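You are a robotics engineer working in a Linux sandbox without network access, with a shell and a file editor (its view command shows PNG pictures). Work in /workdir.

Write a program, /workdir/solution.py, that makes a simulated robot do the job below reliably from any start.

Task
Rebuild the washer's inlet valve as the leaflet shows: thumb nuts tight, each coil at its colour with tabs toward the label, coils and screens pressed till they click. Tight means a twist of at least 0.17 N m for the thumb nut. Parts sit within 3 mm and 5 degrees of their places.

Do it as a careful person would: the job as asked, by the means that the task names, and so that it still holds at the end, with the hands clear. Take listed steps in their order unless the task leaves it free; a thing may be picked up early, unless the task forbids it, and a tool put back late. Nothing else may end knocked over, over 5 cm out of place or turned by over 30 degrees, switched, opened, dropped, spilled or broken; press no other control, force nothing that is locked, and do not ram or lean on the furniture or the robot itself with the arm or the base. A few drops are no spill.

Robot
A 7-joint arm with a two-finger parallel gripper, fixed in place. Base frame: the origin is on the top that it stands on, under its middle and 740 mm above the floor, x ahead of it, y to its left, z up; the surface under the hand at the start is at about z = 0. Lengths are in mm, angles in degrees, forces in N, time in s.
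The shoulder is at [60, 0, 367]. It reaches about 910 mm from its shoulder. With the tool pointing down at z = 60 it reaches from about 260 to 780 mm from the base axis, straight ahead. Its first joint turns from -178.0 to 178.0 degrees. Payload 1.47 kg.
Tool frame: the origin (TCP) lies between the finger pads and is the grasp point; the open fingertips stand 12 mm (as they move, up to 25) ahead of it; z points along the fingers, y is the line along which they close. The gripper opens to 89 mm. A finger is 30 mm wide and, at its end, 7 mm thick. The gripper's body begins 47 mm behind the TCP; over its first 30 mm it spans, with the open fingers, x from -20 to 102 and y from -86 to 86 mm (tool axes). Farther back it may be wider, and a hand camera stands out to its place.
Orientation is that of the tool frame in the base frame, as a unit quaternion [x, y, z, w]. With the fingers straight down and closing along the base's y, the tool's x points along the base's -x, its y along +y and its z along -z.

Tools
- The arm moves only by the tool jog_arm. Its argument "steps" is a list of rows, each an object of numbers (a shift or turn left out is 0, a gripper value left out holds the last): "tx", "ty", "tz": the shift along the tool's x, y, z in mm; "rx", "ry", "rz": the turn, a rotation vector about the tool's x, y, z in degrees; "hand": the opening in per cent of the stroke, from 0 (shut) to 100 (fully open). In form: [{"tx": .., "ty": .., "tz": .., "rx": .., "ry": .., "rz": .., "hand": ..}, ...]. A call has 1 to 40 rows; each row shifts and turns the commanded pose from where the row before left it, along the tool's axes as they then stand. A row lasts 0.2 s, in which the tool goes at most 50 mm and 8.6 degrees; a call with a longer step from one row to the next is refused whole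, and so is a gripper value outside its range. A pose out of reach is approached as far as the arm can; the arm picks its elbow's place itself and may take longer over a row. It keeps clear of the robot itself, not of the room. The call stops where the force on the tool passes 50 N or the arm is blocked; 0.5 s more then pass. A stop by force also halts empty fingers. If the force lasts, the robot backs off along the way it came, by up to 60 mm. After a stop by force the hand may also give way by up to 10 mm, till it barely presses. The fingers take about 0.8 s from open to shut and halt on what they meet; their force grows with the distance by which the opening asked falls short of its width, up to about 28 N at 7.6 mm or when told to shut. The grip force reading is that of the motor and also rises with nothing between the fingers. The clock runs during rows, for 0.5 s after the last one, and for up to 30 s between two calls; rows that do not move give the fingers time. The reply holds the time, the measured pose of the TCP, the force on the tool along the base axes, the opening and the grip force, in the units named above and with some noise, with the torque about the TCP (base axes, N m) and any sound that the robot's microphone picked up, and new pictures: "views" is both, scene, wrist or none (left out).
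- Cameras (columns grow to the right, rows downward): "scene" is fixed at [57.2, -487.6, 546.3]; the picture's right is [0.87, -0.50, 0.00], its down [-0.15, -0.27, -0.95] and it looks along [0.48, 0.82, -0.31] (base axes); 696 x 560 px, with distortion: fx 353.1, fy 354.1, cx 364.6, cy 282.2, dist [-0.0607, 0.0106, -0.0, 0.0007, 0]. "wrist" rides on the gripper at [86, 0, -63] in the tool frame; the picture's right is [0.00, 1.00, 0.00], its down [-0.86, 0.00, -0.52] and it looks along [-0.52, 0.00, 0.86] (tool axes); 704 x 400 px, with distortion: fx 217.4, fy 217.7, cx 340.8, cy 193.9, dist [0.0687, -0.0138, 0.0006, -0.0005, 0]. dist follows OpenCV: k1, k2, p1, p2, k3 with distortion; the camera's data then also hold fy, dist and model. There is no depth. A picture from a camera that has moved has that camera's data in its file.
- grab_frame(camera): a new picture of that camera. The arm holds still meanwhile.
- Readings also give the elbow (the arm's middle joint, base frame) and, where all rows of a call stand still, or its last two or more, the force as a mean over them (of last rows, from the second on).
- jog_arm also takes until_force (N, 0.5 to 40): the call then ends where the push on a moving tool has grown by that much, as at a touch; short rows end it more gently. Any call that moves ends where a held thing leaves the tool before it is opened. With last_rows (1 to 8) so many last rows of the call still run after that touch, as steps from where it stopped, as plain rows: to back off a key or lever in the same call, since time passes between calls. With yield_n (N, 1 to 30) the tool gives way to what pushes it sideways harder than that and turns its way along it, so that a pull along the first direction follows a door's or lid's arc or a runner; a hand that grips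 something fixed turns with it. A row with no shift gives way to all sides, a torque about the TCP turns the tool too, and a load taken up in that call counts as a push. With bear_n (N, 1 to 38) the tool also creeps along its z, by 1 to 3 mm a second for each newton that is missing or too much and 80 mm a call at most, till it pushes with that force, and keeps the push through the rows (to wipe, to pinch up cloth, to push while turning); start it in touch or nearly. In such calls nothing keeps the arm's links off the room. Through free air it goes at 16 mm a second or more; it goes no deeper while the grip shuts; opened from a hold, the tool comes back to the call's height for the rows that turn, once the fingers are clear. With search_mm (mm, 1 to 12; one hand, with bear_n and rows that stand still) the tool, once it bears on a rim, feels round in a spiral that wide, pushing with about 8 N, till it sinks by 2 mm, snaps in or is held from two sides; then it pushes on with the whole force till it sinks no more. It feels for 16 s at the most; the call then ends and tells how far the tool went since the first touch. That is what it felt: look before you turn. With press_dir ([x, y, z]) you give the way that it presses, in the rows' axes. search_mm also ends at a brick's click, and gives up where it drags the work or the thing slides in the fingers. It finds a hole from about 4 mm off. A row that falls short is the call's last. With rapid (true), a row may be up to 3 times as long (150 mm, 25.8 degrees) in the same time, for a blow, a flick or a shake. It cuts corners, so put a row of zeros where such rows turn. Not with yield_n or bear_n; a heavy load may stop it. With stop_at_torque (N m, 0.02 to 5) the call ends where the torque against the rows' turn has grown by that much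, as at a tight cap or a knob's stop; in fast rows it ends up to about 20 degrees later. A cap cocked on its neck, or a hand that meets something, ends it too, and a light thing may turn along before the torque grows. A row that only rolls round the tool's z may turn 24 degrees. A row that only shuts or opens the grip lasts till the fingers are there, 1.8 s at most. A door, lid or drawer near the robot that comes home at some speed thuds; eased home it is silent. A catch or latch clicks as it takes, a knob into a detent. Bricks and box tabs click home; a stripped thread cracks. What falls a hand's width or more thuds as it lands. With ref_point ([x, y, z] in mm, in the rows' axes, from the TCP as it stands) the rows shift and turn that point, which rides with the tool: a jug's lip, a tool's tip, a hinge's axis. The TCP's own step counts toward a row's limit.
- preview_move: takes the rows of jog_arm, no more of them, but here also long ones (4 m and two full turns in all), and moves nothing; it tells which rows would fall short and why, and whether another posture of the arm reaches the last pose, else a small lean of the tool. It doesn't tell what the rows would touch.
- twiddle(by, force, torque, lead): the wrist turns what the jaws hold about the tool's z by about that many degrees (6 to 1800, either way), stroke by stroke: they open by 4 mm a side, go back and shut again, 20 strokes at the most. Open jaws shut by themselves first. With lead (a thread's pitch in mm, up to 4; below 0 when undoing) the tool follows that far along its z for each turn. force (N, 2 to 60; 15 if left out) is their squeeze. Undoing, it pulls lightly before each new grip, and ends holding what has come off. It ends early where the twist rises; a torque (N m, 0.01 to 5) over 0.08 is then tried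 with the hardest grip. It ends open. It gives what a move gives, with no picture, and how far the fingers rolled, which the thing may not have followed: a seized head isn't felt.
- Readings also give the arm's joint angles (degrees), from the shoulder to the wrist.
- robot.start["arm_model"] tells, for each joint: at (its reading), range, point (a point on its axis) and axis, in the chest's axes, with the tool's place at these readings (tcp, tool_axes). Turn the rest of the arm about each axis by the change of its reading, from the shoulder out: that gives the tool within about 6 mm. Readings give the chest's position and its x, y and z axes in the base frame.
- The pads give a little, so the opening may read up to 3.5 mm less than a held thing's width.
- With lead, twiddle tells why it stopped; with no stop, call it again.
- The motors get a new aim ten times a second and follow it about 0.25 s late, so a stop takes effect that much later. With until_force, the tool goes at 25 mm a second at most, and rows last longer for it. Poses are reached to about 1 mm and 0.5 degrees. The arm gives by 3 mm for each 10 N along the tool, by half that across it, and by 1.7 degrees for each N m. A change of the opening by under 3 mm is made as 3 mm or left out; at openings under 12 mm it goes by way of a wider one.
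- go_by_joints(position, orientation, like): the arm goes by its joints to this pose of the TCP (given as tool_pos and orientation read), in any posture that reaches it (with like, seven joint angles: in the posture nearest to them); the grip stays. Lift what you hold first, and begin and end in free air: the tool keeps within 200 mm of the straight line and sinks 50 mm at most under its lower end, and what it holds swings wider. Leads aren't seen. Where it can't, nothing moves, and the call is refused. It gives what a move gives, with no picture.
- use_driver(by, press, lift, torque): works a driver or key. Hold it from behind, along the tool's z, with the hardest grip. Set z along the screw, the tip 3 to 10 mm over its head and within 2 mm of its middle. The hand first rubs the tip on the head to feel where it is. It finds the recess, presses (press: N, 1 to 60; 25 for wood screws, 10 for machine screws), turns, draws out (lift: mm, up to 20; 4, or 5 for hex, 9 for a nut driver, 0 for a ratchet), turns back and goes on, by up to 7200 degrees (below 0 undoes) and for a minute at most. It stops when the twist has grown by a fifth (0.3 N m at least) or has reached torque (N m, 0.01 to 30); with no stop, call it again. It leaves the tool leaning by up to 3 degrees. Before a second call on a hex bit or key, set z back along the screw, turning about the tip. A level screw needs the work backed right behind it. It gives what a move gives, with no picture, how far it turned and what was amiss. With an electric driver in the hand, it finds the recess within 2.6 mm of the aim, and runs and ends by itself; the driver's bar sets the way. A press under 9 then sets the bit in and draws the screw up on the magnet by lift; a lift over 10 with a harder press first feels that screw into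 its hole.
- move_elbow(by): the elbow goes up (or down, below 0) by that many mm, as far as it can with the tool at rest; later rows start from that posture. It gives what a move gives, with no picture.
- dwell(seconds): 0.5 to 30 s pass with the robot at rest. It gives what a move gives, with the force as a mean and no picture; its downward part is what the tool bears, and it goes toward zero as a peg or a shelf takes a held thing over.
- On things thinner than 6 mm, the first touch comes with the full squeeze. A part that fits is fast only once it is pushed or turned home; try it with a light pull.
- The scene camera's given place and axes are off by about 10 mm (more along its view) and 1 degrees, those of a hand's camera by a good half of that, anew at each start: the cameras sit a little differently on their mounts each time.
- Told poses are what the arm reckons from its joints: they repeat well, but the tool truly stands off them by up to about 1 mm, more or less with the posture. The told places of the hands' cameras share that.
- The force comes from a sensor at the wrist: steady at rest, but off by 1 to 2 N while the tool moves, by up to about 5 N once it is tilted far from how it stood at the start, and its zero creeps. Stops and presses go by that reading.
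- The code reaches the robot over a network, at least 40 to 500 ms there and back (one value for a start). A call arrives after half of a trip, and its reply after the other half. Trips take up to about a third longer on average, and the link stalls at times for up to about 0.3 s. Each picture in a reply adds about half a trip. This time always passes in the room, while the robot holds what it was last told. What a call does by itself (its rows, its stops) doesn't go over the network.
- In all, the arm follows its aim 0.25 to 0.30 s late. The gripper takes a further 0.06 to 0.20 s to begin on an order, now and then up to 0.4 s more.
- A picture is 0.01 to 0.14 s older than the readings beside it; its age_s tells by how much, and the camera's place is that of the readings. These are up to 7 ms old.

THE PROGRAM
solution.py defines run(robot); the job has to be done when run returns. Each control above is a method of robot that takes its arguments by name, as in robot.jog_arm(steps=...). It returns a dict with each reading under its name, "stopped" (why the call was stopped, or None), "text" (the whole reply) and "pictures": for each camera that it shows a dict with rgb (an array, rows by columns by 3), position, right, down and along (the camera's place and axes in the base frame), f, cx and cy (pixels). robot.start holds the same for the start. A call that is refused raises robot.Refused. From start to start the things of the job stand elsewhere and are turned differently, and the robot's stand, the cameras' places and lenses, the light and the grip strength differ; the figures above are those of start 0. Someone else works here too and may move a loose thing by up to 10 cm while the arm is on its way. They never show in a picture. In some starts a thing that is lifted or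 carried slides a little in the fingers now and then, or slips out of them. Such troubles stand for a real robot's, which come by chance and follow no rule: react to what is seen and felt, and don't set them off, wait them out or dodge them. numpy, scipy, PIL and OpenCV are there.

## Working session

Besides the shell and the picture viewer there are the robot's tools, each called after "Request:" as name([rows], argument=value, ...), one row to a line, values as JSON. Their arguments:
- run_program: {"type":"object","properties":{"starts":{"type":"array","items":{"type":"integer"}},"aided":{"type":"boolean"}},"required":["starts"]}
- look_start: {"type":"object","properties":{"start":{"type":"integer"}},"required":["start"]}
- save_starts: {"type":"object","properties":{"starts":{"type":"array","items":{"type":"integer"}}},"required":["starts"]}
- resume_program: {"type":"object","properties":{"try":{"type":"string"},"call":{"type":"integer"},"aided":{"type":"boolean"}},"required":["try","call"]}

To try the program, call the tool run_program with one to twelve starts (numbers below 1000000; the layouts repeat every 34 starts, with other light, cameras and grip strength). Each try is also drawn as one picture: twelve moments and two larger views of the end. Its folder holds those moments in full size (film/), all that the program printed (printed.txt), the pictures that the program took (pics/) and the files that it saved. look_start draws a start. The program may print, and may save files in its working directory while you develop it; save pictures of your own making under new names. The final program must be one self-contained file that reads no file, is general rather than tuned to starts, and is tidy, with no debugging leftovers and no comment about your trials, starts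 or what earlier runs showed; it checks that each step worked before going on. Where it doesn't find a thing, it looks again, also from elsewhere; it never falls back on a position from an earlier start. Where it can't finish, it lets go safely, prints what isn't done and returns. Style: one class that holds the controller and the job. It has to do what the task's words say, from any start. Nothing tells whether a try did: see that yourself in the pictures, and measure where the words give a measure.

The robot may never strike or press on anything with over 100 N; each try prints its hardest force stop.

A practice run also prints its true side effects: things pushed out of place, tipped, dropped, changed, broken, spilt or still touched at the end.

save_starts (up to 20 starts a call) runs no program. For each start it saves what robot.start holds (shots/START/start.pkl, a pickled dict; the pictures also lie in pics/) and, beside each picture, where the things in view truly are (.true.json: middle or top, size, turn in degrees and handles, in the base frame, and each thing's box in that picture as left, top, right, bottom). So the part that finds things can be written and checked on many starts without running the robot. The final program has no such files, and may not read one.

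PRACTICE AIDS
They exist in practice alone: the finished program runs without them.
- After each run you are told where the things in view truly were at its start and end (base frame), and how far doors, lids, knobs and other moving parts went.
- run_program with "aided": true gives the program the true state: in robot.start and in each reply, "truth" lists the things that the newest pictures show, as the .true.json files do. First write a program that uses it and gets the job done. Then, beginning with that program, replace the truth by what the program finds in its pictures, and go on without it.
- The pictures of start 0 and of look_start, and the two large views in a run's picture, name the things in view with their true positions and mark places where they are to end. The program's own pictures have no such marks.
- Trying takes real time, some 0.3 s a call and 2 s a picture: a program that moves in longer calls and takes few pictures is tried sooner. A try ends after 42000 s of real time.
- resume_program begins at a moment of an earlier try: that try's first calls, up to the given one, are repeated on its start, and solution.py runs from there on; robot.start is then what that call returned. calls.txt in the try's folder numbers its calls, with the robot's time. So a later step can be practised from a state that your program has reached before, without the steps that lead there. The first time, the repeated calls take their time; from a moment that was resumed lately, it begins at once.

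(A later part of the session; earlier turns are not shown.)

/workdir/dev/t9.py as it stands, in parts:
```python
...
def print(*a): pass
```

Request:
run_program(starts=[204,205,206,207,208,209,210,211,212,213], aided=false)

```text
start 204: the program ran to its end; ended at 1359 s after 528 calls; force stops 0; side effects: none; picture: runs/026_start204/film.png
truly, at the start (base frame, mm): inlet valve body middle [487.0, 269.0, 22.0], turned -173.0 degrees; diaphragm middle [193.0, 231.0, 3.0], turned -2.0 degrees; guide tube middle [195.0, 286.0, 17.0], turned -2.0 degrees; diaphragm middle [248.0, 229.0, 3.0], turned -2.0 degrees; guide tube middle [250.0, 284.0, 17.0], turned -2.0 degrees; diaphragm middle [303.0, 227.0, 3.0], turned -2.0 degrees; guide tube middle [305.0, 282.0, 17.0], turned -2.0 degrees; retainer plate middle [736.0, 323.0, 9.0], turned -2.0 degrees; thumb nut middle [699.0, 269.0, 5.0], turned -2.0 degrees; thumb nut middle [769.0, 267.0, 5.0], turned -2.0 degrees; red coil middle [798.0, 211.0, 15.0], turned -2.0 degrees; yellow coil middle [668.0, 215.0, 15.0], turned -2.0 degrees; blue coil middle [733.0, 213.0, 15.0], turned -2.0 degrees; inlet screen middle [221.0, 340.0, 8.0], turned -2.0 degrees; inlet screen middle [281.0, 338.0, 8.0], turned -2.0 degrees
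truly, at the end (base frame, mm): inlet valve body middle [487.0, 269.0, 22.0], turned -173.0 degrees; guide tube middle [447.0, 269.0, 56.0], turned -26.0 degrees; guide tube middle [486.0, 274.0, 56.0], turned -24.0 degrees; guide tube middle [526.0, 279.0, 56.0], turned -23.0 degrees; retainer plate middle [486.0, 274.0, 43.0], turned 7.0 degrees; thumb nut middle [407.0, 264.0, 49.0], turned -12.0 degrees; thumb nut middle [566.0, 284.0, 49.0], turned -18.0 degrees; red coil middle [526.0, 279.0, 66.0], turned -171.0 degrees; yellow coil middle [486.0, 274.0, 66.0], turned -172.0 degrees; blue coil middle [447.0, 269.0, 66.0], turned -172.0 degrees; inlet screen middle [461.0, 218.0, 45.0], turned -25.0 degrees; inlet screen middle [525.0, 226.0, 45.0], turned -25.0 degrees; diaphragm tray middle [250.0, 284.0, -4.0], turned -2.0 degrees; inlet valve leaflet middle [284.0, 536.0, 124.0], turned -10.0 degrees; coil tray middle [734.0, 268.0, -2.0], turned -2.0 degrees; small red t-shirt middle [631.0, 511.0, 22.0], its own corners (two of the hem, then the upper outer ends) [[620.0, 543.0, 0.0], [613.0, 518.0, -7.0], [543.0, 455.0, -7.0], [731.0, 535.0, -7.0]], the middle of its top edge [646.0, 466.0, -7.0], 22% lying open

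start 205: the program ran to its end; ended at 1272 s after 534 calls; force stops 0; side effects: none; picture: runs/026_start205/film.png
truly, at the start (base frame, mm): inlet valve body middle [369.0, -223.0, 21.0], turned -141.0 degrees; diaphragm middle [184.0, -22.0, 2.0], turned -44.0 degrees; guide tube middle [223.0, 18.0, 15.0], turned -44.0 degrees; diaphragm middle [223.0, -60.0, 2.0], turned -44.0 degrees; guide tube middle [262.0, -21.0, 15.0], turned -44.0 degrees; diaphragm middle [263.0, -99.0, 2.0], turned -44.0 degrees; guide tube middle [301.0, -59.0, 15.0], turned -44.0 degrees; retainer plate middle [653.0, -319.0, 7.0], turned -43.0 degrees; thumb nut middle [590.0, -335.0, 4.0], turned -43.0 degrees; thumb nut middle [641.0, -383.0, 4.0], turned -43.0 degrees; red coil middle [626.0, -443.0, 13.0], turned -43.0 degrees; yellow coil middle [530.0, -355.0, 13.0], turned -43.0 degrees; blue coil middle [578.0, -399.0, 13.0], turned -43.0 degrees; inlet screen middle [279.0, 39.0, 7.0], turned -44.0 degrees; inlet screen middle [322.0, -3.0, 7.0], turned -44.0 degrees; inlet valve leaflet middle [376.0, 217.0, 123.0], turned -40.0 degrees
truly, at the end (base frame, mm): inlet valve body middle [369.0, -223.0, 21.0], turned -141.0 degrees; guide tube middle [336.0, -244.0, 54.0], turned -94.0 degrees; guide tube middle [367.0, -219.0, 54.0], turned -95.0 degrees; guide tube middle [398.0, -194.0, 54.0], turned -65.0 degrees; retainer plate middle [366.0, -219.0, 41.0], turned 39.0 degrees; thumb nut middle [304.0, -269.0, 48.0], turned -23.0 degrees; thumb nut middle [428.0, -168.0, 48.0], turned -23.0 degrees; red coil middle [398.0, -194.0, 64.0], turned -141.0 degrees; yellow coil middle [367.0, -219.0, 64.0], turned -140.0 degrees; blue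 coil middle [336.0, -244.0, 64.0], turned -142.0 degrees; inlet screen middle [374.0, -279.0, 44.0], turned -65.0 degrees; inlet screen middle [424.0, -239.0, 44.0], turned -66.0 degrees; diaphragm tray middle [262.0, -21.0, -5.0], turned -44.0 degrees; coil tray middle [615.0, -359.0, -3.0], turned -43.0 degrees; small red t-shirt middle [696.0, -112.0, 21.0], its own corners (two of the hem, then the upper outer ends) [[710.0, -81.0, -1.0], [688.0, -95.0, -9.0], [594.0, -93.0, -9.0], [786.0, -162.0, -8.0]], the middle of its top edge [677.0, -155.0, -8.0], 22% lying open

start 206: the program ran to its end; ended at 1207 s after 577 calls; force stops 0; side effects: none; picture: runs/026_start206/film.png
truly, at the start (base frame, mm): inlet valve body middle [522.0, 91.0, 21.0], turned -16.0 degrees; diaphragm middle [226.0, 100.0, 2.0], turned -8.0 degrees; guide tube middle [234.0, 155.0, 16.0], turned -8.0 degrees; diaphragm middle [281.0, 92.0, 2.0], turned -8.0 degrees; guide tube middle [289.0, 146.0, 16.0], turned -8.0 degrees; diaphragm middle [335.0, 84.0, 2.0], turned -8.0 degrees; guide tube middle [343.0, 138.0, 16.0], turned -8.0 degrees; retainer plate middle [780.0, 145.0, 8.0], turned -8.0 degrees; thumb nut middle [738.0, 95.0, 4.0], turned -8.0 degrees; thumb nut middle [808.0, 86.0, 4.0], turned -8.0 degrees; red coil middle [830.0, 27.0, 14.0], turned -8.0 degrees; yellow coil middle [701.0, 45.0, 14.0], turned -8.0 degrees; blue coil middle [766.0, 36.0, 14.0], turned -8.0 degrees; inlet screen middle [267.0, 205.0, 7.0], turned -8.0 degrees; inlet screen middle [327.0, 196.0, 7.0], turned -8.0 degrees; inlet valve leaflet middle [348.0, 366.0, 123.0], turned -13.0 degrees
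truly, at the end (base frame, mm): inlet valve body middle [522.0, 91.0, 21.0], turned -16.0 degrees; guide tube middle [559.0, 75.0, 55.0], turned -56.0 degrees; guide tube middle [521.0, 86.0, 55.0], turned 95.0 degrees; guide tube middle [482.0, 98.0, 55.0], turned -26.0 degrees; retainer plate middle [520.0, 87.0, 42.0], turned -16.0 degrees; thumb nut middle [597.0, 64.0, 48.0], turned -38.0 degrees; thumb nut middle [444.0, 109.0, 48.0], turned -9.0 degrees; red coil middle [482.0, 98.0, 65.0], turned -16.0 degrees; yellow coil middle [521.0, 86.0, 65.0], turned -17.0 degrees; blue coil middle [559.0, 75.0, 65.0], turned -16.0 degrees; inlet screen middle [566.0, 127.0, 44.0], turned 1.0 degrees; inlet screen middle [504.0, 145.0, 44.0], turned 4.0 degrees; coil tray middle [773.0, 90.0, -3.0], turned -8.0 degrees; small red t-shirt middle [693.0, 328.0, 21.0], its own corners (two of the hem, then the upper outer ends) [[687.0, 361.0, -1.0], [676.0, 337.0, -8.0], [600.0, 283.0, -8.0], [796.0, 340.0, -8.0]], the middle of its top edge [704.0, 282.0, -8.0], 22% lying open; diaphragm tray middle [289.0, 147.0, -5.0], turned -8.0 degrees; inlet valve leaflet middle [348.0, 366.0, 123.0], turned -13.0 degrees

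start 207: the program ran to its end; ended at 1525 s after 619 calls; force stops 0; side effects: none; picture: runs/026_start207/film.png
truly, at the start (base frame, mm): inlet valve body middle [353.0, 301.0, 29.0], turned -47.0 degrees; diaphragm middle [504.0, 573.0, 10.0], turned -123.0 degrees; guide tube middle [550.0, 543.0, 23.0], turned -123.0 degrees; diaphragm middle [474.0, 527.0, 10.0], turned -123.0 degrees; guide tube middle [520.0, 497.0, 23.0], turned -123.0 degrees; diaphragm middle [444.0, 481.0, 10.0], turned -123.0 degrees; guide tube middle [490.0, 451.0, 23.0], turned -123.0 degrees; retainer plate middle [317.0, 60.0, 15.0], turned -123.0 degrees; thumb nut middle [289.0, 120.0, 12.0], turned -123.0 degrees; thumb nut middle [251.0, 61.0, 12.0], turned -123.0 degrees; red coil middle [189.0, 65.0, 21.0], turned -123.0 degrees; yellow coil middle [259.0, 175.0, 21.0], turned -123.0 degrees; blue coil middle [224.0, 120.0, 21.0], turned -123.0 degrees; inlet screen middle [582.0, 492.0, 15.0], turned -123.0 degrees; inlet screen middle [550.0, 442.0, 15.0], turned -123.0 degrees; diaphragm tray middle [520.0, 497.0, 3.0], turned -123.0 degrees
truly, at the end (base frame, mm): inlet valve body middle [353.0, 301.0, 29.0], turned -46.0 degrees; guide tube middle [377.0, 269.0, 62.0], turned -139.0 degrees; guide tube middle [349.0, 298.0, 62.0], turned -139.0 degrees; guide tube middle [322.0, 327.0, 62.0], turned -105.0 degrees; retainer plate middle [349.0, 297.0, 49.0], turned -46.0 degrees; thumb nut middle [294.0, 355.0, 56.0], turned -73.0 degrees; thumb nut middle [404.0, 239.0, 56.0], turned 170.0 degrees; red coil middle [322.0, 327.0, 72.0], turned -47.0 degrees; yellow coil middle [349.0, 298.0, 72.0], turned -46.0 degrees; blue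 coil middle [377.0, 269.0, 72.0], turned -46.0 degrees; inlet screen middle [409.0, 310.0, 52.0], turned -138.0 degrees; inlet screen middle [365.0, 356.0, 52.0], turned 148.0 degrees; coil tray middle [270.0, 90.0, 5.0], turned -123.0 degrees; small red t-shirt middle [517.0, 54.0, 29.0], its own corners (two of the hem, then the upper outer ends) [[550.0, 46.0, 7.0], [532.0, 65.0, 0.0], [515.0, 158.0, -1.0], [485.0, -45.0, 0.0]], the middle of its top edge [471.0, 63.0, 0.0], 22% lying open; diaphragm tray middle [520.0, 498.0, 3.0], turned -123.0 degrees
Trouble: something is in the way to the red coil.
Trouble: something is in the way to the red coil.
Trouble: something is in the way to the red coil.

start 208: the program ran to its end; ended at 1230 s after 549 calls; force stops 0; side effects: none; picture: runs/026_start208/film.png
truly, at the start (base frame, mm): inlet valve body middle [461.0, 239.0, 26.0], turned 64.0 degrees; diaphragm middle [177.0, 198.0, 7.0], turned 5.0 degrees; guide tube middle [172.0, 253.0, 20.0], turned 5.0 degrees; diaphragm middle [232.0, 203.0, 7.0], turned 5.0 degrees; guide tube middle [227.0, 258.0, 20.0], turned 5.0 degrees; diaphragm middle [286.0, 208.0, 7.0], turned 5.0 degrees; guide tube middle [282.0, 263.0, 20.0], turned 5.0 degrees; retainer plate middle [705.0, 355.0, 12.0], turned 0.0 degrees; thumb nut middle [670.0, 300.0, 9.0], turned 0.0 degrees; thumb nut middle [740.0, 301.0, 9.0], turned 0.0 degrees; red coil middle [771.0, 246.0, 18.0], turned 0.0 degrees; yellow coil middle [641.0, 245.0, 18.0], turned 0.0 degrees; blue coil middle [706.0, 245.0, 18.0], turned 0.0 degrees; inlet screen middle [192.0, 310.0, 12.0], turned 5.0 degrees; inlet screen middle [252.0, 315.0, 12.0], turned 5.0 degrees; diaphragm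 tray middle [227.0, 258.0, 0.0], turned 5.0 degrees
truly, at the end (base frame, mm): inlet valve body middle [461.0, 239.0, 26.0], turned 64.0 degrees; guide tube middle [466.0, 237.0, 59.0], turned -20.0 degrees; guide tube middle [483.0, 273.0, 59.0], turned -20.0 degrees; guide tube middle [449.0, 201.0, 59.0], turned -21.0 degrees; retainer plate middle [466.0, 237.0, 46.0], turned 64.0 degrees; thumb nut middle [500.0, 309.0, 53.0], turned -13.0 degrees; thumb nut middle [431.0, 165.0, 53.0], turned -17.0 degrees; red coil middle [449.0, 201.0, 69.0], turned 64.0 degrees; yellow coil middle [466.0, 237.0, 69.0], turned 64.0 degrees; blue coil middle [483.0, 273.0, 69.0], turned 64.0 degrees; inlet screen middle [432.0, 288.0, 49.0], turned 15.0 degrees; inlet screen middle [405.0, 230.0, 49.0], turned 11.0 degrees; coil tray middle [705.0, 300.0, 2.0], turned 0.0 degrees; small red t-shirt middle [578.0, 529.0, 26.0], its own corners (two of the hem, then the upper outer ends) [[564.0, 560.0, 4.0], [559.0, 533.0, -4.0], [497.0, 463.0, -4.0], [675.0, 565.0, -3.0]], the middle of its top edge [599.0, 487.0, -3.0], 22% lying open; diaphragm tray middle [227.0, 258.0, 0.0], turned 5.0 degrees; inlet valve leaflet middle [170.0, 490.0, 128.0], turned -2.0 degrees
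Trouble: the screen isn't where it was.

start 209: the program ran to its end; ended at 1269 s after 538 calls; force stops 0; side effects: none; picture: runs/026_start209/film.png
truly, at the start (base frame, mm): inlet valve body middle [437.0, 294.0, 30.0], turned -94.0 degrees; diaphragm middle [166.0, 203.0, 11.0], turned 8.0 degrees; guide tube middle [158.0, 258.0, 24.0], turned 8.0 degrees; diaphragm middle [220.0, 210.0, 11.0], turned 8.0 degrees; guide tube middle [213.0, 265.0, 24.0], turned 8.0 degrees; diaphragm middle [275.0, 218.0, 11.0], turned 8.0 degrees; guide tube middle [267.0, 272.0, 24.0], turned 8.0 degrees; retainer plate middle [686.0, 384.0, 16.0], turned 8.0 degrees; thumb nut middle [659.0, 325.0, 13.0], turned 8.0 degrees; thumb nut middle [728.0, 334.0, 13.0], turned 8.0 degrees; red coil middle [765.0, 283.0, 22.0], turned 8.0 degrees; yellow coil middle [637.0, 266.0, 22.0], turned 8.0 degrees; blue coil middle [701.0, 275.0, 22.0], turned 8.0 degrees; inlet screen middle [176.0, 315.0, 16.0], turned 8.0 degrees; inlet screen middle [235.0, 323.0, 16.0], turned 8.0 degrees; diaphragm tray middle [213.0, 265.0, 4.0], turned 8.0 degrees
truly, at the end (base frame, mm): inlet valve body middle [437.0, 294.0, 30.0], turned -94.0 degrees; guide tube middle [430.0, 255.0, 63.0], turned -71.0 degrees; guide tube middle [432.0, 295.0, 63.0], turned 4.0 degrees; guide tube middle [435.0, 334.0, 63.0], turned 4.0 degrees; retainer plate middle [432.0, 294.0, 50.0], turned 86.0 degrees; thumb nut middle [427.0, 215.0, 57.0], turned 17.0 degrees; thumb nut middle [437.0, 374.0, 57.0], turned 10.0 degrees; red coil middle [435.0, 334.0, 73.0], turned -94.0 degrees; yellow coil middle [432.0, 295.0, 73.0], turned -94.0 degrees; blue coil middle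 [430.0, 255.0, 73.0], turned -95.0 degrees; inlet screen middle [482.0, 259.0, 53.0], turned -23.0 degrees; inlet screen middle [486.0, 323.0, 53.0], turned -23.0 degrees; diaphragm tray middle [213.0, 265.0, 4.0], turned 8.0 degrees; coil tray middle [694.0, 329.0, 6.0], turned 8.0 degrees; small red t-shirt middle [551.0, 552.0, 30.0], its own corners (two of the hem, then the upper outer ends) [[536.0, 582.0, 8.0], [533.0, 555.0, 0.0], [474.0, 482.0, 0.0], [647.0, 592.0, 1.0]], the middle of its top edge [574.0, 510.0, 1.0], 22% lying open

start 210: the program ran to its end; ended at 1139 s after 536 calls; force stops 0; side effects: none; picture: runs/026_start210/film.png
truly, at the start (base frame, mm): inlet valve body middle [476.0, 107.0, 28.0], turned 103.0 degrees; diaphragm middle [194.0, 166.0, 9.0], turned -13.0 degrees; guide tube middle [206.0, 220.0, 23.0], turned -13.0 degrees; diaphragm middle [247.0, 154.0, 9.0], turned -13.0 degrees; guide tube middle [260.0, 208.0, 23.0], turned -13.0 degrees; diaphragm middle [301.0, 142.0, 9.0], turned -13.0 degrees; guide tube middle [313.0, 196.0, 23.0], turned -13.0 degrees; retainer plate middle [766.0, 149.0, 15.0], turned -22.0 degrees; thumb nut middle [713.0, 111.0, 11.0], turned -22.0 degrees; thumb nut middle [778.0, 84.0, 11.0], turned -22.0 degrees; red coil middle [785.0, 22.0, 21.0], turned -22.0 degrees; yellow coil middle [665.0, 71.0, 21.0], turned -22.0 degrees; blue coil middle [725.0, 47.0, 21.0], turned -22.0 degrees; inlet screen middle [242.0, 268.0, 14.0], turned -13.0 degrees; inlet screen middle [301.0, 255.0, 14.0], turned -13.0 degrees; inlet valve leaflet middle [289.0, 416.0, 130.0], turned -12.0 degrees
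truly, at the end (base frame, mm): inlet valve body middle [476.0, 106.0, 28.0], turned 103.0 degrees; guide tube middle [472.0, 147.0, 62.0], turned -62.0 degrees; guide tube middle [481.0, 108.0, 62.0], turned -48.0 degrees; guide tube middle [491.0, 69.0, 62.0], turned -29.0 degrees; retainer plate middle [481.0, 107.0, 49.0], turned 103.0 degrees; thumb nut middle [462.0, 186.0, 55.0], turned 56.0 degrees; thumb nut middle [499.0, 30.0, 55.0], turned -95.0 degrees; red coil middle [491.0, 69.0, 72.0], turned 103.0 degrees; yellow coil middle [481.0, 108.0, 72.0], turned 103.0 degrees; blue coil middle [472.0, 147.0, 72.0], turned 103.0 degrees; inlet screen middle [423.0, 127.0, 51.0], turned 57.0 degrees; inlet screen middle [437.0, 65.0, 51.0], turned 29.0 degrees; diaphragm tray middle [260.0, 208.0, 2.0], turned -13.0 degrees; inlet valve leaflet middle [289.0, 416.0, 130.0], turned -12.0 degrees; small red t-shirt middle [677.0, 359.0, 28.0], its own corners (two of the hem, then the upper outer ends) [[672.0, 392.0, 6.0], [660.0, 369.0, -1.0], [580.0, 321.0, -1.0], [780.0, 363.0, -1.0]], the middle of its top edge [683.0, 312.0, -1.0], 22% lying open; coil tray middle [745.0, 98.0, 4.0], turned -22.0 degrees
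Trouble: something is in the way to the thumb nut.

start 211: the program ran to its end; ended at 1102 s after 517 calls; force stops 0; side effects: none; picture: runs/026_start211/film.png
truly, at the start (base frame, mm): inlet valve body middle [520.0, -145.0, 28.0], turned 15.0 degrees; diaphragm middle [769.0, -317.0, 9.0], turned 135.0 degrees; guide tube middle [730.0, -356.0, 23.0], turned 135.0 degrees; diaphragm middle [730.0, -278.0, 9.0], turned 135.0 degrees; guide tube middle [691.0, -317.0, 23.0], turned 135.0 degrees; diaphragm middle [691.0, -239.0, 9.0], turned 135.0 degrees; guide tube middle [653.0, -278.0, 23.0], turned 135.0 degrees; retainer plate middle [297.0, -14.0, 15.0], turned 132.0 degrees; thumb nut middle [361.0, -3.0, 11.0], turned 132.0 degrees; thumb nut middle [315.0, 49.0, 11.0], turned 132.0 degrees; red coil middle [336.0, 108.0, 21.0], turned 132.0 degrees; yellow coil middle [422.0, 11.0, 21.0], turned 132.0 degrees; blue coil middle [379.0, 59.0, 21.0], turned 132.0 degrees; inlet screen middle [674.0, -377.0, 14.0], turned 135.0 degrees; inlet screen middle [631.0, -335.0, 14.0], turned 135.0 degrees; coil tray middle [338.0, 23.0, 4.0], turned 132.0 degrees
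truly, at the end (base frame, mm): inlet valve body middle [520.0, -146.0, 28.0], turned 15.0 degrees; guide tube middle [560.0, -140.0, 62.0], turned 150.0 degrees; guide tube middle [522.0, -151.0, 62.0], turned 150.0 degrees; guide tube middle [483.0, -160.0, 62.0], turned 155.0 degrees; retainer plate middle [522.0, -151.0, 49.0], turned -166.0 degrees; thumb nut middle [444.0, -171.0, 55.0], turned 78.0 degrees; thumb nut middle [599.0, -130.0, 55.0], turned 98.0 degrees; red coil middle [483.0, -160.0, 72.0], turned 14.0 degrees; yellow coil middle [522.0, -151.0, 72.0], turned 15.0 degrees; blue coil middle [560.0, -140.0, 72.0], turned 14.0 degrees; inlet screen middle [539.0, -92.0, 52.0], turned 149.0 degrees; inlet screen middle [477.0, -108.0, 52.0], turned 149.0 degrees; diaphragm tray middle [692.0, -317.0, 2.0], turned 135.0 degrees; coil tray middle [338.0, 23.0, 4.0], turned 132.0 degrees; small red t-shirt middle [258.0, -223.0, 28.0], its own corners (two of the hem, then the upper outer ends) [[244.0, -253.0, 6.0], [267.0, -240.0, -1.0], [360.0, -242.0, -1.0], [168.0, -172.0, 0.0]], the middle of its top edge [277.0, -180.0, 0.0], 22% lying open; inlet valve leaflet middle [521.0, -505.0, 131.0], turned 132.0 degrees

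start 212: the program ran to its end; ended at 1146 s after 534 calls; force stops 0; side effects: none; picture: runs/026_start212/film.png
truly, at the start (base frame, mm): inlet valve body middle [562.0, 81.0, 28.0], turned 42.0 degrees; diaphragm middle [806.0, -74.0, 9.0], turned 149.0 degrees; guide tube middle [778.0, -122.0, 22.0], turned 149.0 degrees; diaphragm middle [759.0, -46.0, 9.0], turned 149.0 degrees; guide tube middle [731.0, -93.0, 22.0], turned 149.0 degrees; diaphragm middle [712.0, -18.0, 9.0], turned 149.0 degrees; guide tube middle [683.0, -65.0, 22.0], turned 149.0 degrees; retainer plate middle [279.0, 101.0, 14.0], turned 146.0 degrees; thumb nut middle [339.0, 128.0, 11.0], turned 146.0 degrees; thumb nut middle [280.0, 167.0, 11.0], turned 146.0 degrees; red coil middle [286.0, 229.0, 20.0], turned 146.0 degrees; yellow coil middle [394.0, 157.0, 20.0], turned 146.0 degrees; blue coil middle [340.0, 193.0, 20.0], turned 146.0 degrees; inlet screen middle [728.0, -156.0, 14.0], turned 149.0 degrees; inlet screen middle [677.0, -125.0, 14.0], turned 149.0 degrees; small red t-shirt middle [287.0, -106.0, 28.0], its own corners (two of the hem, then the upper outer ends) [[281.0, -140.0, 6.0], [300.0, -121.0, -1.0], [391.0, -101.0, -2.0], [188.0, -78.0, -1.0]], the middle of its top edge [295.0, -60.0, -1.0], 22% lying open
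truly, at the end (base frame, mm): inlet valve body middle [562.0, 81.0, 28.0], turned 42.0 degrees; guide tube middle [596.0, 104.0, 61.0], turned -169.0 degrees; guide tube middle [566.0, 77.0, 61.0], turned 161.0 degrees; guide tube middle [536.0, 51.0, 61.0], turned 160.0 degrees; retainer plate middle [565.0, 78.0, 48.0], turned -138.0 degrees; thumb nut middle [506.0, 24.0, 55.0], turned 102.0 degrees; thumb nut middle [624.0, 131.0, 55.0], turned 108.0 degrees; red coil middle [536.0, 51.0, 71.0], turned 41.0 degrees; yellow coil middle [566.0, 77.0, 71.0], turned 42.0 degrees; blue coil middle [596.0, 104.0, 71.0], turned 41.0 degrees; inlet screen middle [554.0, 137.0, 51.0], turned -170.0 degrees; inlet screen middle [507.0, 94.0, 51.0], turned 161.0 degrees; diaphragm tray middle [731.0, -93.0, 2.0], turned 149.0 degrees; coil tray middle [310.0, 147.0, 4.0], turned 146.0 degrees; small red t-shirt middle [287.0, -106.0, 28.0], its own corners (two of the hem, then the upper outer ends) [[281.0, -140.0, 6.0], [300.0, -121.0, -1.0], [391.0, -101.0, -2.0], [188.0, -78.0, -1.0]], the middle of its top edge [295.0, -60.0, -1.0], 22% lying open; inlet valve leaflet middle [631.0, -295.0, 130.0], turned 149.0 degrees
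Trouble: the red coil isn't where it was.

start 213: the program ran to its end; ended at 1152 s after 535 calls; force stops 0; side effects: none; picture: runs/026_start213/film.png
truly, at the start (base frame, mm): inlet valve body middle [346.0, -370.0, 29.0], turned 153.0 degrees; diaphragm middle [640.0, -408.0, 10.0], turned 166.0 degrees; guide tube middle [626.0, -461.0, 24.0], turned 166.0 degrees; diaphragm middle [586.0, -394.0, 10.0], turned 166.0 degrees; guide tube middle [573.0, -447.0, 24.0], turned 166.0 degrees; diaphragm middle [533.0, -380.0, 10.0], turned 166.0 degrees; guide tube middle [519.0, -434.0, 24.0], turned 166.0 degrees; retainer plate middle [89.0, -380.0, 16.0], turned 166.0 degrees; thumb nut middle [137.0, -336.0, 12.0], turned 166.0 degrees; thumb nut middle [69.0, -318.0, 12.0], turned 166.0 degrees; red coil middle [54.0, -258.0, 22.0], turned 166.0 degrees; yellow coil middle [180.0, -290.0, 22.0], turned 166.0 degrees; blue coil middle [117.0, -274.0, 22.0], turned 166.0 degrees; inlet screen middle [588.0, -508.0, 15.0], turned 166.0 degrees; inlet screen middle [530.0, -493.0, 15.0], turned 166.0 degrees; diaphragm tray middle [573.0, -447.0, 3.0], turned 166.0 degrees
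truly, at the end (base frame, mm): inlet valve body middle [346.0, -370.0, 29.0], turned 153.0 degrees; guide tube middle [313.0, -348.0, 63.0], turned 141.0 degrees; guide tube middle [348.0, -365.0, 63.0], turned 168.0 degrees; guide tube middle [384.0, -384.0, 63.0], turned 168.0 degrees; retainer plate middle [348.0, -366.0, 50.0], turned 153.0 degrees; thumb nut middle [419.0, -402.0, 56.0], turned 176.0 degrees; thumb nut middle [52.0, -320.0, 15.0], turned 100.0 degrees; red coil middle [54.0, -258.0, 22.0], turned 166.0 degrees; yellow coil middle [180.0, -290.0, 22.0], turned 166.0 degrees; blue coil middle [117.0, -274.0, 22.0], turned 166.0 degrees; inlet screen middle [588.0, -508.0, 15.0], turned 166.0 degrees; inlet screen middle [530.0, -493.0, 15.0], turned 166.0 degrees; coil tray middle [103.0, -327.0, 5.0], turned 166.0 degrees; small red t-shirt middle [152.0, -586.0, 29.0], its own corners (two of the hem, then the upper outer ends) [[155.0, -620.0, 7.0], [168.0, -597.0, 0.0], [250.0, -551.0, 0.0], [48.0, -588.0, 0.0]], the middle of its top edge [146.0, -540.0, 0.0], 22% lying open
Trouble: the thumb nut isn't in the fingers.
Trouble: something is in the way to the thumb nut.
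Trouble: something is in the way to the thumb nut.
Trouble: something is in the way to the thumb nut.
Trouble: something is in the way to the thumb nut.
Trouble: something is in the way to the thumb nut.
Trouble: the thumb nut isn't where it was.
Trouble: something is in the way to the thumb nut.
Trouble: something is in the way to the thumb nut.
Trouble: something is in the way to the thumb nut.
Trouble: something is in the way to the thumb nut.
Trouble: the thumb nut isn't where it was.
Trouble: something is in the way to the thumb nut.
Not done, as the thumb nut can't be fitted. Still to be fitted: thumb nut, screen, screen, red coil, yellow coil, blue coil.
```

View /workdir/runs/026_start213/film.png

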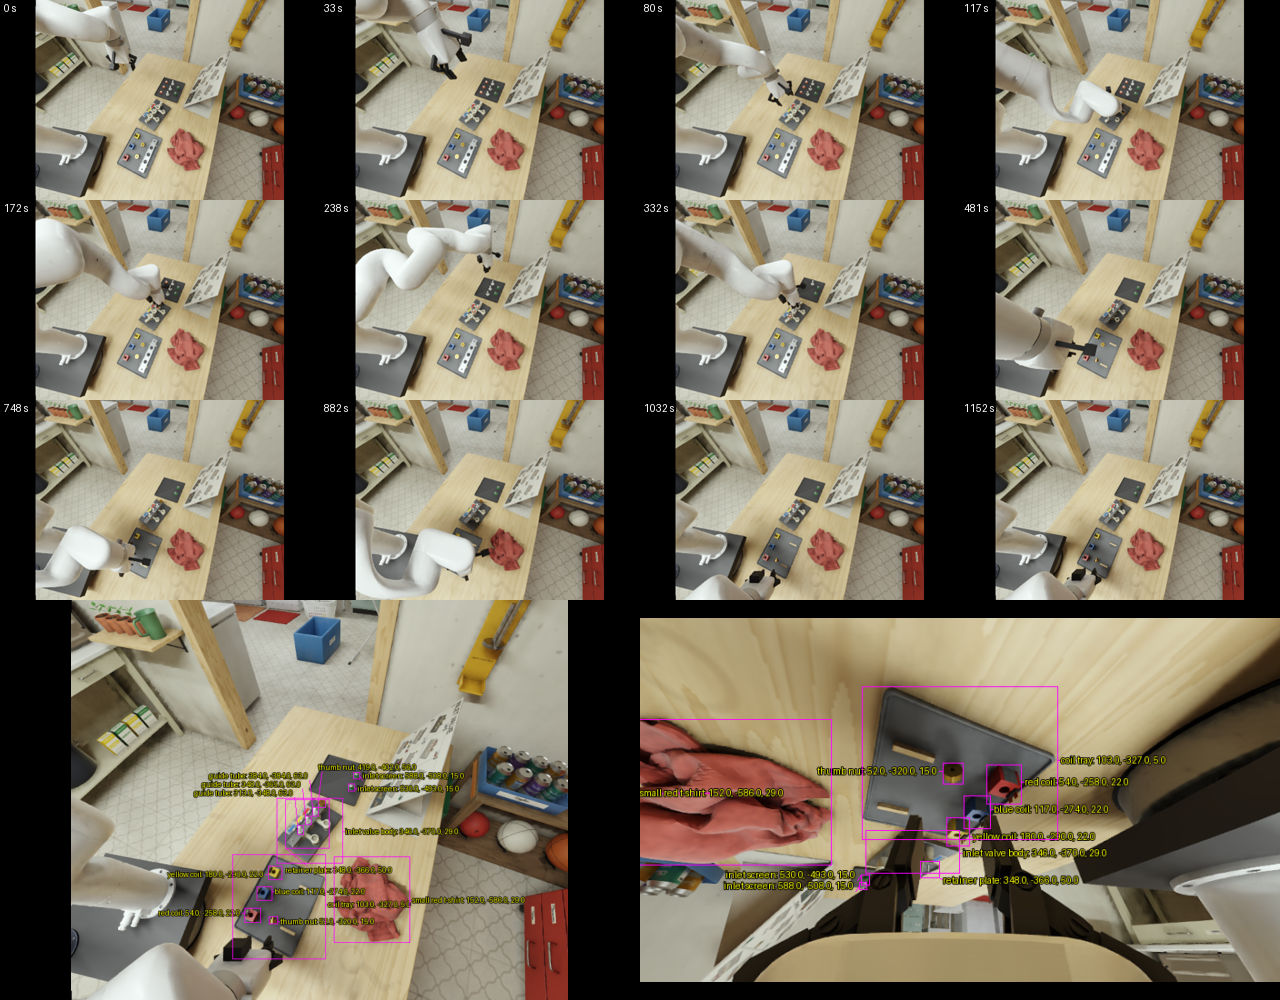

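```bash
cd /workdir; ls runs/026_start213 runs/026_start213/pics | head -20; cat dev/seg.sh dev/show.py; sed -n 1,3p runs/026_start213/calls.txt | cut -c1-300
```

```text
runs/026_start213:
calls.txt
film
film.png
pics
printed.txt
solution.py

runs/026_start213/pics:
000_scene.json
000_scene.png
000_wrist.json
000_wrist.png
004_wrist.json
004_wrist.png
007_wrist.json
007_wrist.png
009_wrist.json
009_wrist.png
011_wrist.json
#!/bin/sh
# seg.sh run from to [spy]
f=/workdir/runs/$1/${4:-log}.txt
awk -v a=$2 -v b=$3 '{n=substr($1,2)+0} /^#/ && n>=a && n<=b' $f | grep -v " cand " | sed 's/z\[-\?0.00 -\?0.00 1.00\] //g' | cut -c1-${W:-190}
exec(open('/workdir/dev/off.py').read())
# show.py out run:call[,call..] ...   (centre crop around the TCP)
out=sys.argv[1]; ims=[]; half=int(os.environ.get('H',70)); sc=int(os.environ.get('S',3))
for a in sys.argv[2:]:
    r,cs=a.split(':')
    for c in cs.split(','):
        v=load(f'/workdir/runs/{r}/v{int(c):04d}.pkl')
        if half:
            u=project(v,(v.tp+v.tR[:,2]*float(os.environ.get('D',30)))[None])[0]
            im=draw(v,[],sc,np.r_[u-half,u+half]).copy()
        else: im=draw(v,[],sc).copy()
        cv2.putText(im,f'{r[-3:]}:{c}',(4,14),0,.5,(0,255,255),1); ims.append(im)
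tile(ims,int(os.environ.get('C',3)),out)
1 1.2 s jog_arm
2 5.2 s go_by_joints
3 6.1 s jog_arm
```

```bash
cd /workdir; sed -n 330,400p runs/026_start213/calls.txt | cut -c1-120 | tr '\n' ';'; cd dev; cat mk.sh; sh mk.sh t4.py; cat t4.py | head -60
```

```text
330 729.7 s jog_arm;331 731.2 s jog_arm;332 734.1 s go_by_joints;333 735.0 s jog_arm;334 735.9 s jog_arm;335 747.2 s go_by_joints;336 748.1 s jog_arm;337 749.0 s jog_arm;338 749.2 s preview_move;339 750.7 s jog_arm;340 751.6 s jog_arm;341 756.7 s jog_arm;342 760.8 s go_by_joints;343 761.7 s jog_arm;344 762.6 s jog_arm;345 762.8 s preview_move;346 764.3 s jog_arm;347 765.2 s jog_arm;348 769.8 s jog_arm;349 773.2 s go_by_joints;350 774.1 s jog_arm;351 775.0 s jog_arm;352 775.1 s preview_move;353 776.6 s jog_arm;354 777.6 s jog_arm;355 780.0 s jog_arm;356 780.9 s jog_arm;357 782.7 s jog_arm;358 785.2 s jog_arm;359 786.6 s jog_arm;360 788.4 s go_by_joints;361 789.3 s jog_arm;362 798.0 s go_by_joints;363 798.9 s jog_arm;364 799.8 s jog_arm;365 800.0 s preview_move;366 801.5 s jog_arm;367 802.4 s jog_arm;368 806.9 s jog_arm;369 810.9 s go_by_joints;370 811.8 s jog_arm;371 812.7 s jog_arm;372 812.9 s preview_move;373 814.4 s jog_arm;374 815.3 s jog_arm;375 819.4 s jog_arm;376 822.7 s go_by_joints;377 823.6 s jog_arm;378 824.5 s jog_arm;379 824.7 s preview_move;380 826.2 s jog_arm;381 827.1 s jog_arm;382 829.5 s jog_arm;383 830.4 s jog_arm;384 832.1 s jog_arm;385 834.6 s jog_arm;386 835.9 s jog_arm;387 837.3 s go_by_joints;388 838.2 s jog_arm;389 839.3 s jog_arm;390 852.7 s go_by_joints;391 853.6 s jog_arm;392 854.5 s jog_arm;393 854.7 s preview_move;394 856.2 s jog_arm;395 857.1 s jog_arm;396 859.5 s jog_arm;397 860.4 s jog_arm;398 862.1 s jog_arm;399 864.6 s jog_arm;400 866.0 s jog_arm;cd /workdir/dev; cat p1_geom.py p2_find.py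 p3_arm.py p4_job.py devlog.py ${1:-t4.py} > ../solution.py; python3 -m py_compile ../solution.py
def truth(kind=None,p=None):
    T=[t for t in (Spy.me.truth or []) if kind is None or t['name'].endswith(kind)]
    if p is not None: T=sorted(T,key=lambda t:norm(t['centre']-p))[:1]
    if T: log('      TRUE',' | '.join(f"{t['name']} {t['centre']} y{t.get('yaw')} t{t.get('tilt')} {t.get('foot_top_z')}" for t in T))
ValveBuilder.experiment=lambda b:None
def run(robot):
    robot=Spy(robot); Spy.me=robot; b=ValveBuilder(robot); Spy.job=b
    pickle.dump(robot.start.get('truth'),open('truth0.pkl','wb'))
    b.rebuild()
```

Request:
run_program(starts=[213,207,210], aided=true)

```text
start 213: the program ran to its end; ended at 1237 s after 558 calls; force stops 0; side effects: none; picture: runs/027_start213/film.png
truly, at the start (base frame, mm): inlet valve body middle [346.0, -370.0, 29.0], turned 153.0 degrees; diaphragm middle [640.0, -408.0, 10.0], turned 166.0 degrees; guide tube middle [626.0, -461.0, 24.0], turned 166.0 degrees; diaphragm middle [586.0, -394.0, 10.0], turned 166.0 degrees; guide tube middle [573.0, -447.0, 24.0], turned 166.0 degrees; diaphragm middle [533.0, -380.0, 10.0], turned 166.0 degrees; guide tube middle [519.0, -434.0, 24.0], turned 166.0 degrees; retainer plate middle [89.0, -380.0, 16.0], turned 166.0 degrees; thumb nut middle [137.0, -336.0, 12.0], turned 166.0 degrees; thumb nut middle [69.0, -318.0, 12.0], turned 166.0 degrees; red coil middle [54.0, -258.0, 22.0], turned 166.0 degrees; yellow coil middle [180.0, -290.0, 22.0], turned 166.0 degrees; blue coil middle [117.0, -274.0, 22.0], turned 166.0 degrees; inlet screen middle [588.0, -508.0, 15.0], turned 166.0 degrees; inlet screen middle [530.0, -493.0, 15.0], turned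 166.0 degrees; diaphragm tray middle [573.0, -447.0, 3.0], turned 166.0 degrees
truly, at the end (base frame, mm): inlet valve body middle [345.0, -369.0, 29.0], turned 154.0 degrees; guide tube middle [312.0, -347.0, 63.0], turned 140.0 degrees; guide tube middle [348.0, -365.0, 63.0], turned 169.0 degrees; guide tube middle [383.0, -383.0, 63.0], turned 169.0 degrees; retainer plate middle [348.0, -365.0, 50.0], turned 154.0 degrees; thumb nut middle [276.0, -329.0, 56.0], turned -176.0 degrees; thumb nut middle [419.0, -400.0, 56.0], turned 179.0 degrees; red coil middle [383.0, -383.0, 73.0], turned 155.0 degrees; yellow coil middle [348.0, -365.0, 73.0], turned 154.0 degrees; blue coil middle [312.0, -347.0, 73.0], turned 155.0 degrees; inlet screen middle [296.0, -397.0, 52.0], turned 131.0 degrees; inlet screen middle [353.0, -425.0, 52.0], turned 169.0 degrees; coil tray middle [103.0, -327.0, 5.0], turned 166.0 degrees; small red t-shirt middle [152.0, -586.0, 29.0], its own corners (two of the hem, then the upper outer ends) [[155.0, -620.0, 7.0], [168.0, -597.0, 0.0], [250.0, -551.0, 0.0], [48.0, -588.0, 0.0]], the middle of its top edge [146.0, -540.0, 0.0], 22% lying open; diaphragm tray middle [573.0, -448.0, 3.0], turned 166.0 degrees

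start 207: the program ran to its end; ended at 1444 s after 584 calls; force stops 0; side effects: none; picture: runs/027_start207/film.png
truly, at the start (base frame, mm): inlet valve body middle [353.0, 301.0, 29.0], turned -47.0 degrees; diaphragm middle [504.0, 573.0, 10.0], turned -123.0 degrees; guide tube middle [550.0, 543.0, 23.0], turned -123.0 degrees; diaphragm middle [474.0, 527.0, 10.0], turned -123.0 degrees; guide tube middle [520.0, 497.0, 23.0], turned -123.0 degrees; diaphragm middle [444.0, 481.0, 10.0], turned -123.0 degrees; guide tube middle [490.0, 451.0, 23.0], turned -123.0 degrees; retainer plate middle [317.0, 60.0, 15.0], turned -123.0 degrees; thumb nut middle [289.0, 120.0, 12.0], turned -123.0 degrees; thumb nut middle [251.0, 61.0, 12.0], turned -123.0 degrees; red coil middle [189.0, 65.0, 21.0], turned -123.0 degrees; yellow coil middle [259.0, 175.0, 21.0], turned -123.0 degrees; blue coil middle [224.0, 120.0, 21.0], turned -123.0 degrees; inlet screen middle [582.0, 492.0, 15.0], turned -123.0 degrees; inlet screen middle [550.0, 442.0, 15.0], turned -123.0 degrees; diaphragm tray middle [520.0, 497.0, 3.0], turned -123.0 degrees
truly, at the end (base frame, mm): inlet valve body middle [352.0, 301.0, 29.0], turned -47.0 degrees; guide tube middle [377.0, 268.0, 62.0], turned -139.0 degrees; guide tube middle [349.0, 297.0, 62.0], turned -139.0 degrees; guide tube middle [322.0, 327.0, 62.0], turned -111.0 degrees; retainer plate middle [349.0, 297.0, 49.0], turned -47.0 degrees; thumb nut middle [294.0, 355.0, 56.0], turned -69.0 degrees; thumb nut middle [404.0, 239.0, 56.0], turned 171.0 degrees; red coil middle [322.0, 327.0, 72.0], turned -48.0 degrees; yellow coil middle [349.0, 297.0, 72.0], turned -47.0 degrees; blue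 coil middle [377.0, 268.0, 72.0], turned -46.0 degrees; inlet screen middle [409.0, 310.0, 52.0], turned 98.0 degrees; inlet screen middle [365.0, 356.0, 52.0], turned 161.0 degrees; coil tray middle [270.0, 90.0, 5.0], turned -123.0 degrees; small red t-shirt middle [517.0, 54.0, 29.0], its own corners (two of the hem, then the upper outer ends) [[550.0, 46.0, 7.0], [532.0, 65.0, 0.0], [515.0, 158.0, -1.0], [485.0, -45.0, 0.0]], the middle of its top edge [471.0, 63.0, 0.0], 22% lying open; diaphragm tray middle [520.0, 498.0, 3.0], turned -123.0 degrees
Trouble: the thumb nut isn't where it was.
Trouble: the thumb nut isn't where it was.

start 210: the program ran to its end; ended at 1144 s after 530 calls; force stops 0; side effects: none; picture: runs/027_start210/film.png
truly, at the start (base frame, mm): inlet valve body middle [476.0, 107.0, 28.0], turned 103.0 degrees; diaphragm middle [194.0, 166.0, 9.0], turned -13.0 degrees; guide tube middle [206.0, 220.0, 23.0], turned -13.0 degrees; diaphragm middle [247.0, 154.0, 9.0], turned -13.0 degrees; guide tube middle [260.0, 208.0, 23.0], turned -13.0 degrees; diaphragm middle [301.0, 142.0, 9.0], turned -13.0 degrees; guide tube middle [313.0, 196.0, 23.0], turned -13.0 degrees; retainer plate middle [766.0, 149.0, 15.0], turned -22.0 degrees; thumb nut middle [713.0, 111.0, 11.0], turned -22.0 degrees; thumb nut middle [778.0, 84.0, 11.0], turned -22.0 degrees; red coil middle [785.0, 22.0, 21.0], turned -22.0 degrees; yellow coil middle [665.0, 71.0, 21.0], turned -22.0 degrees; blue coil middle [725.0, 47.0, 21.0], turned -22.0 degrees; inlet screen middle [242.0, 268.0, 14.0], turned -13.0 degrees; inlet screen middle [301.0, 255.0, 14.0], turned -13.0 degrees; inlet valve leaflet middle [289.0, 416.0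, 130.0], turned -12.0 degrees
truly, at the end (base frame, mm): inlet valve body middle [476.0, 106.0, 28.0], turned 103.0 degrees; guide tube middle [472.0, 147.0, 62.0], turned -60.0 degrees; guide tube middle [482.0, 108.0, 62.0], turned -59.0 degrees; guide tube middle [491.0, 69.0, 62.0], turned -29.0 degrees; retainer plate middle [482.0, 107.0, 49.0], turned 103.0 degrees; thumb nut middle [462.0, 185.0, 55.0], turned 33.0 degrees; thumb nut middle [499.0, 30.0, 55.0], turned -95.0 degrees; red coil middle [491.0, 69.0, 72.0], turned 103.0 degrees; yellow coil middle [482.0, 108.0, 72.0], turned 103.0 degrees; blue coil middle [472.0, 147.0, 72.0], turned 103.0 degrees; inlet screen middle [423.0, 127.0, 51.0], turned 55.0 degrees; inlet screen middle [437.0, 65.0, 51.0], turned 0.0 degrees; diaphragm tray middle [260.0, 208.0, 2.0], turned -13.0 degrees; inlet valve leaflet middle [289.0, 416.0, 130.0], turned -12.0 degrees; small red t-shirt middle [677.0, 359.0, 28.0], its own corners (two of the hem, then the upper outer ends) [[672.0, 392.0, 6.0], [660.0, 369.0, -1.0], [580.0, 321.0, -1.0], [780.0, 363.0, -1.0]], the middle of its top edge [683.0, 312.0, -1.0], 22% lying open; coil tray middle [745.0, 98.0, 4.0], turned -22.0 degrees
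```

```bash
cd /workdir; cat > solution.py <<'EOF'
def run(robot):
    print(robot.start["text"])
    print(robot.start["stopped"])
    r = robot.jog_arm(steps=[{}]*3, views="both")
    print(r["text"])
    r = robot.jog_arm(steps=[{"tz": -5}]*3)
    print(r["text"])
    r = robot.jog_arm(steps=[{"tz": 1.5}]*20, until_force=5, views="both")
    print(r["text"])
EOF
ls runs/026_start213/pics | grep png | awk -F_ '$1>300' | tr '\n' ' '; echo; sed -n 470,560p runs/026_start207/calls.txt | cut -c1-120 | sed 's/ s jog_arm//' | tr '\n' ';'; ls runs/026_start207/pics | grep png | awk -F_ '$1>440' | tr '\n' ' '
```

```text
302_wrist.png 309_wrist.png 311_wrist.png 313_wrist.png 327_wrist.png 334_wrist.png 336_wrist.png 338_wrist.png 345_wrist.png 347_wrist.png 356_wrist.png 365_wrist.png 373_wrist.png 375_wrist.png 381_wrist.png 388_wrist.png 395_wrist.png 402_wrist.png 404_wrist.png 410_wrist.png 416_wrist.png 423_wrist.png 430_wrist.png 432_wrist.png 439_wrist.png 445_wrist.png 447_wrist.png 453_wrist.png 461_wrist.png 463_wrist.png 469_wrist.png 475_wrist.png 482_wrist.png 488_wrist.png 494_wrist.png 496_wrist.png 501_wrist.png 508_wrist.png 515_wrist.png 517_wrist.png 523_wrist.png 529_wrist.png 531_wrist.png 538_wrist.png 545_wrist.png 547_wrist.png 553_wrist.png 559_wrist.png 567_wrist.png 572_wrist.png 578_wrist.png 585_wrist.png 587_wrist.png 
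470 1241.7;471 1243.7;472 1246.5;473 1249.1;474 1250.5 s go_by_joints;475 1251.7;476 1252.8;477 1256.0;478 1257.5 s go_by_joints;479 1258.6;480 1259.9;481 1260.3 s preview_move;482 1262.2;483 1263.4;484 1267.5;485 1268.7;486 1270.8;487 1273.8;488 1275.5;489 1277.8 s go_by_joints;490 1279.1;491 1280.2;492 1283.4;493 1285.0 s go_by_joints;494 1286.3;495 1287.5;496 1287.9 s preview_move;497 1289.2;498 1290.8 s go_by_joints;499 1292.0;500 1293.2;501 1293.6 s preview_move;502 1295.5;503 1296.7;504 1300.8;505 1302.0;506 1304.1;507 1305.3;508 1306.8;509 1308.4;510 1310.8;511 1312.6;512 1314.5 s go_by_joints;513 1315.7;514 1316.9;515 1318.9;516 1320.1;517 1321.9;518 1328.2;519 1329.6;520 1332.1;521 1333.6;522 1335.2;523 1337.4 s go_by_joints;524 1338.5;525 1340.7 s go_by_joints;526 1342.0;527 1344.2 s go_by_joints;528 1345.4;529 1349.6;530 1352.4;531 1355.7;532 1357.2;533 1358.7;534 1360.5;535 1362.2;536 1363.3;537 1364.9;538 1366.8 s go_by_joints;539 1368.0;540 1369.2;541 1369.6 s preview_move;542 1371.4;543 1372.6;544 1376.6;545 1377.8;546 1379.8;547 1381.2;548 1382.7;549 1384.4;550 1386.7;551 1388.5;552 1391.0 s go_by_joints;553 1392.2;554 1393.4;555 1395.6;556 1396.8;557 1398.4;558 1399.6;559 1401.2;560 1407.8;442_wrist.png 448_wrist.png 450_wrist.png 452_wrist.png 461_wrist.png 465_wrist.png 468_wrist.png 470_wrist.png 480_wrist.png 483_wrist.png 486_wrist.png 496_wrist.png 499_wrist.png 502_wrist.png 509_wrist.png 511_wrist.png 517_wrist.png 524_wrist.png 527_wrist.png 533_wrist.png 540_wrist.png 542_wrist.png 548_wrist.png 560_wrist.png 562_wrist.png 564_wrist.png 572_wrist.png 574_wrist.png 582_wrist.png 584_wrist.png 586_wrist.png 594_wrist.png 601_wrist.png 604_wrist.png 606_wrist.png 613_wrist.png 615_wrist.png 617_wrist.png 625_wrist.png 627_wrist.png 629_wrist.png 637_wrist.png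 645_wrist.png 647_wrist.png 649_wrist.png 656_wrist.png 658_wrist.png 666_wrist.png 668_wrist.png 670_wrist.png 677_wrist.png 
```

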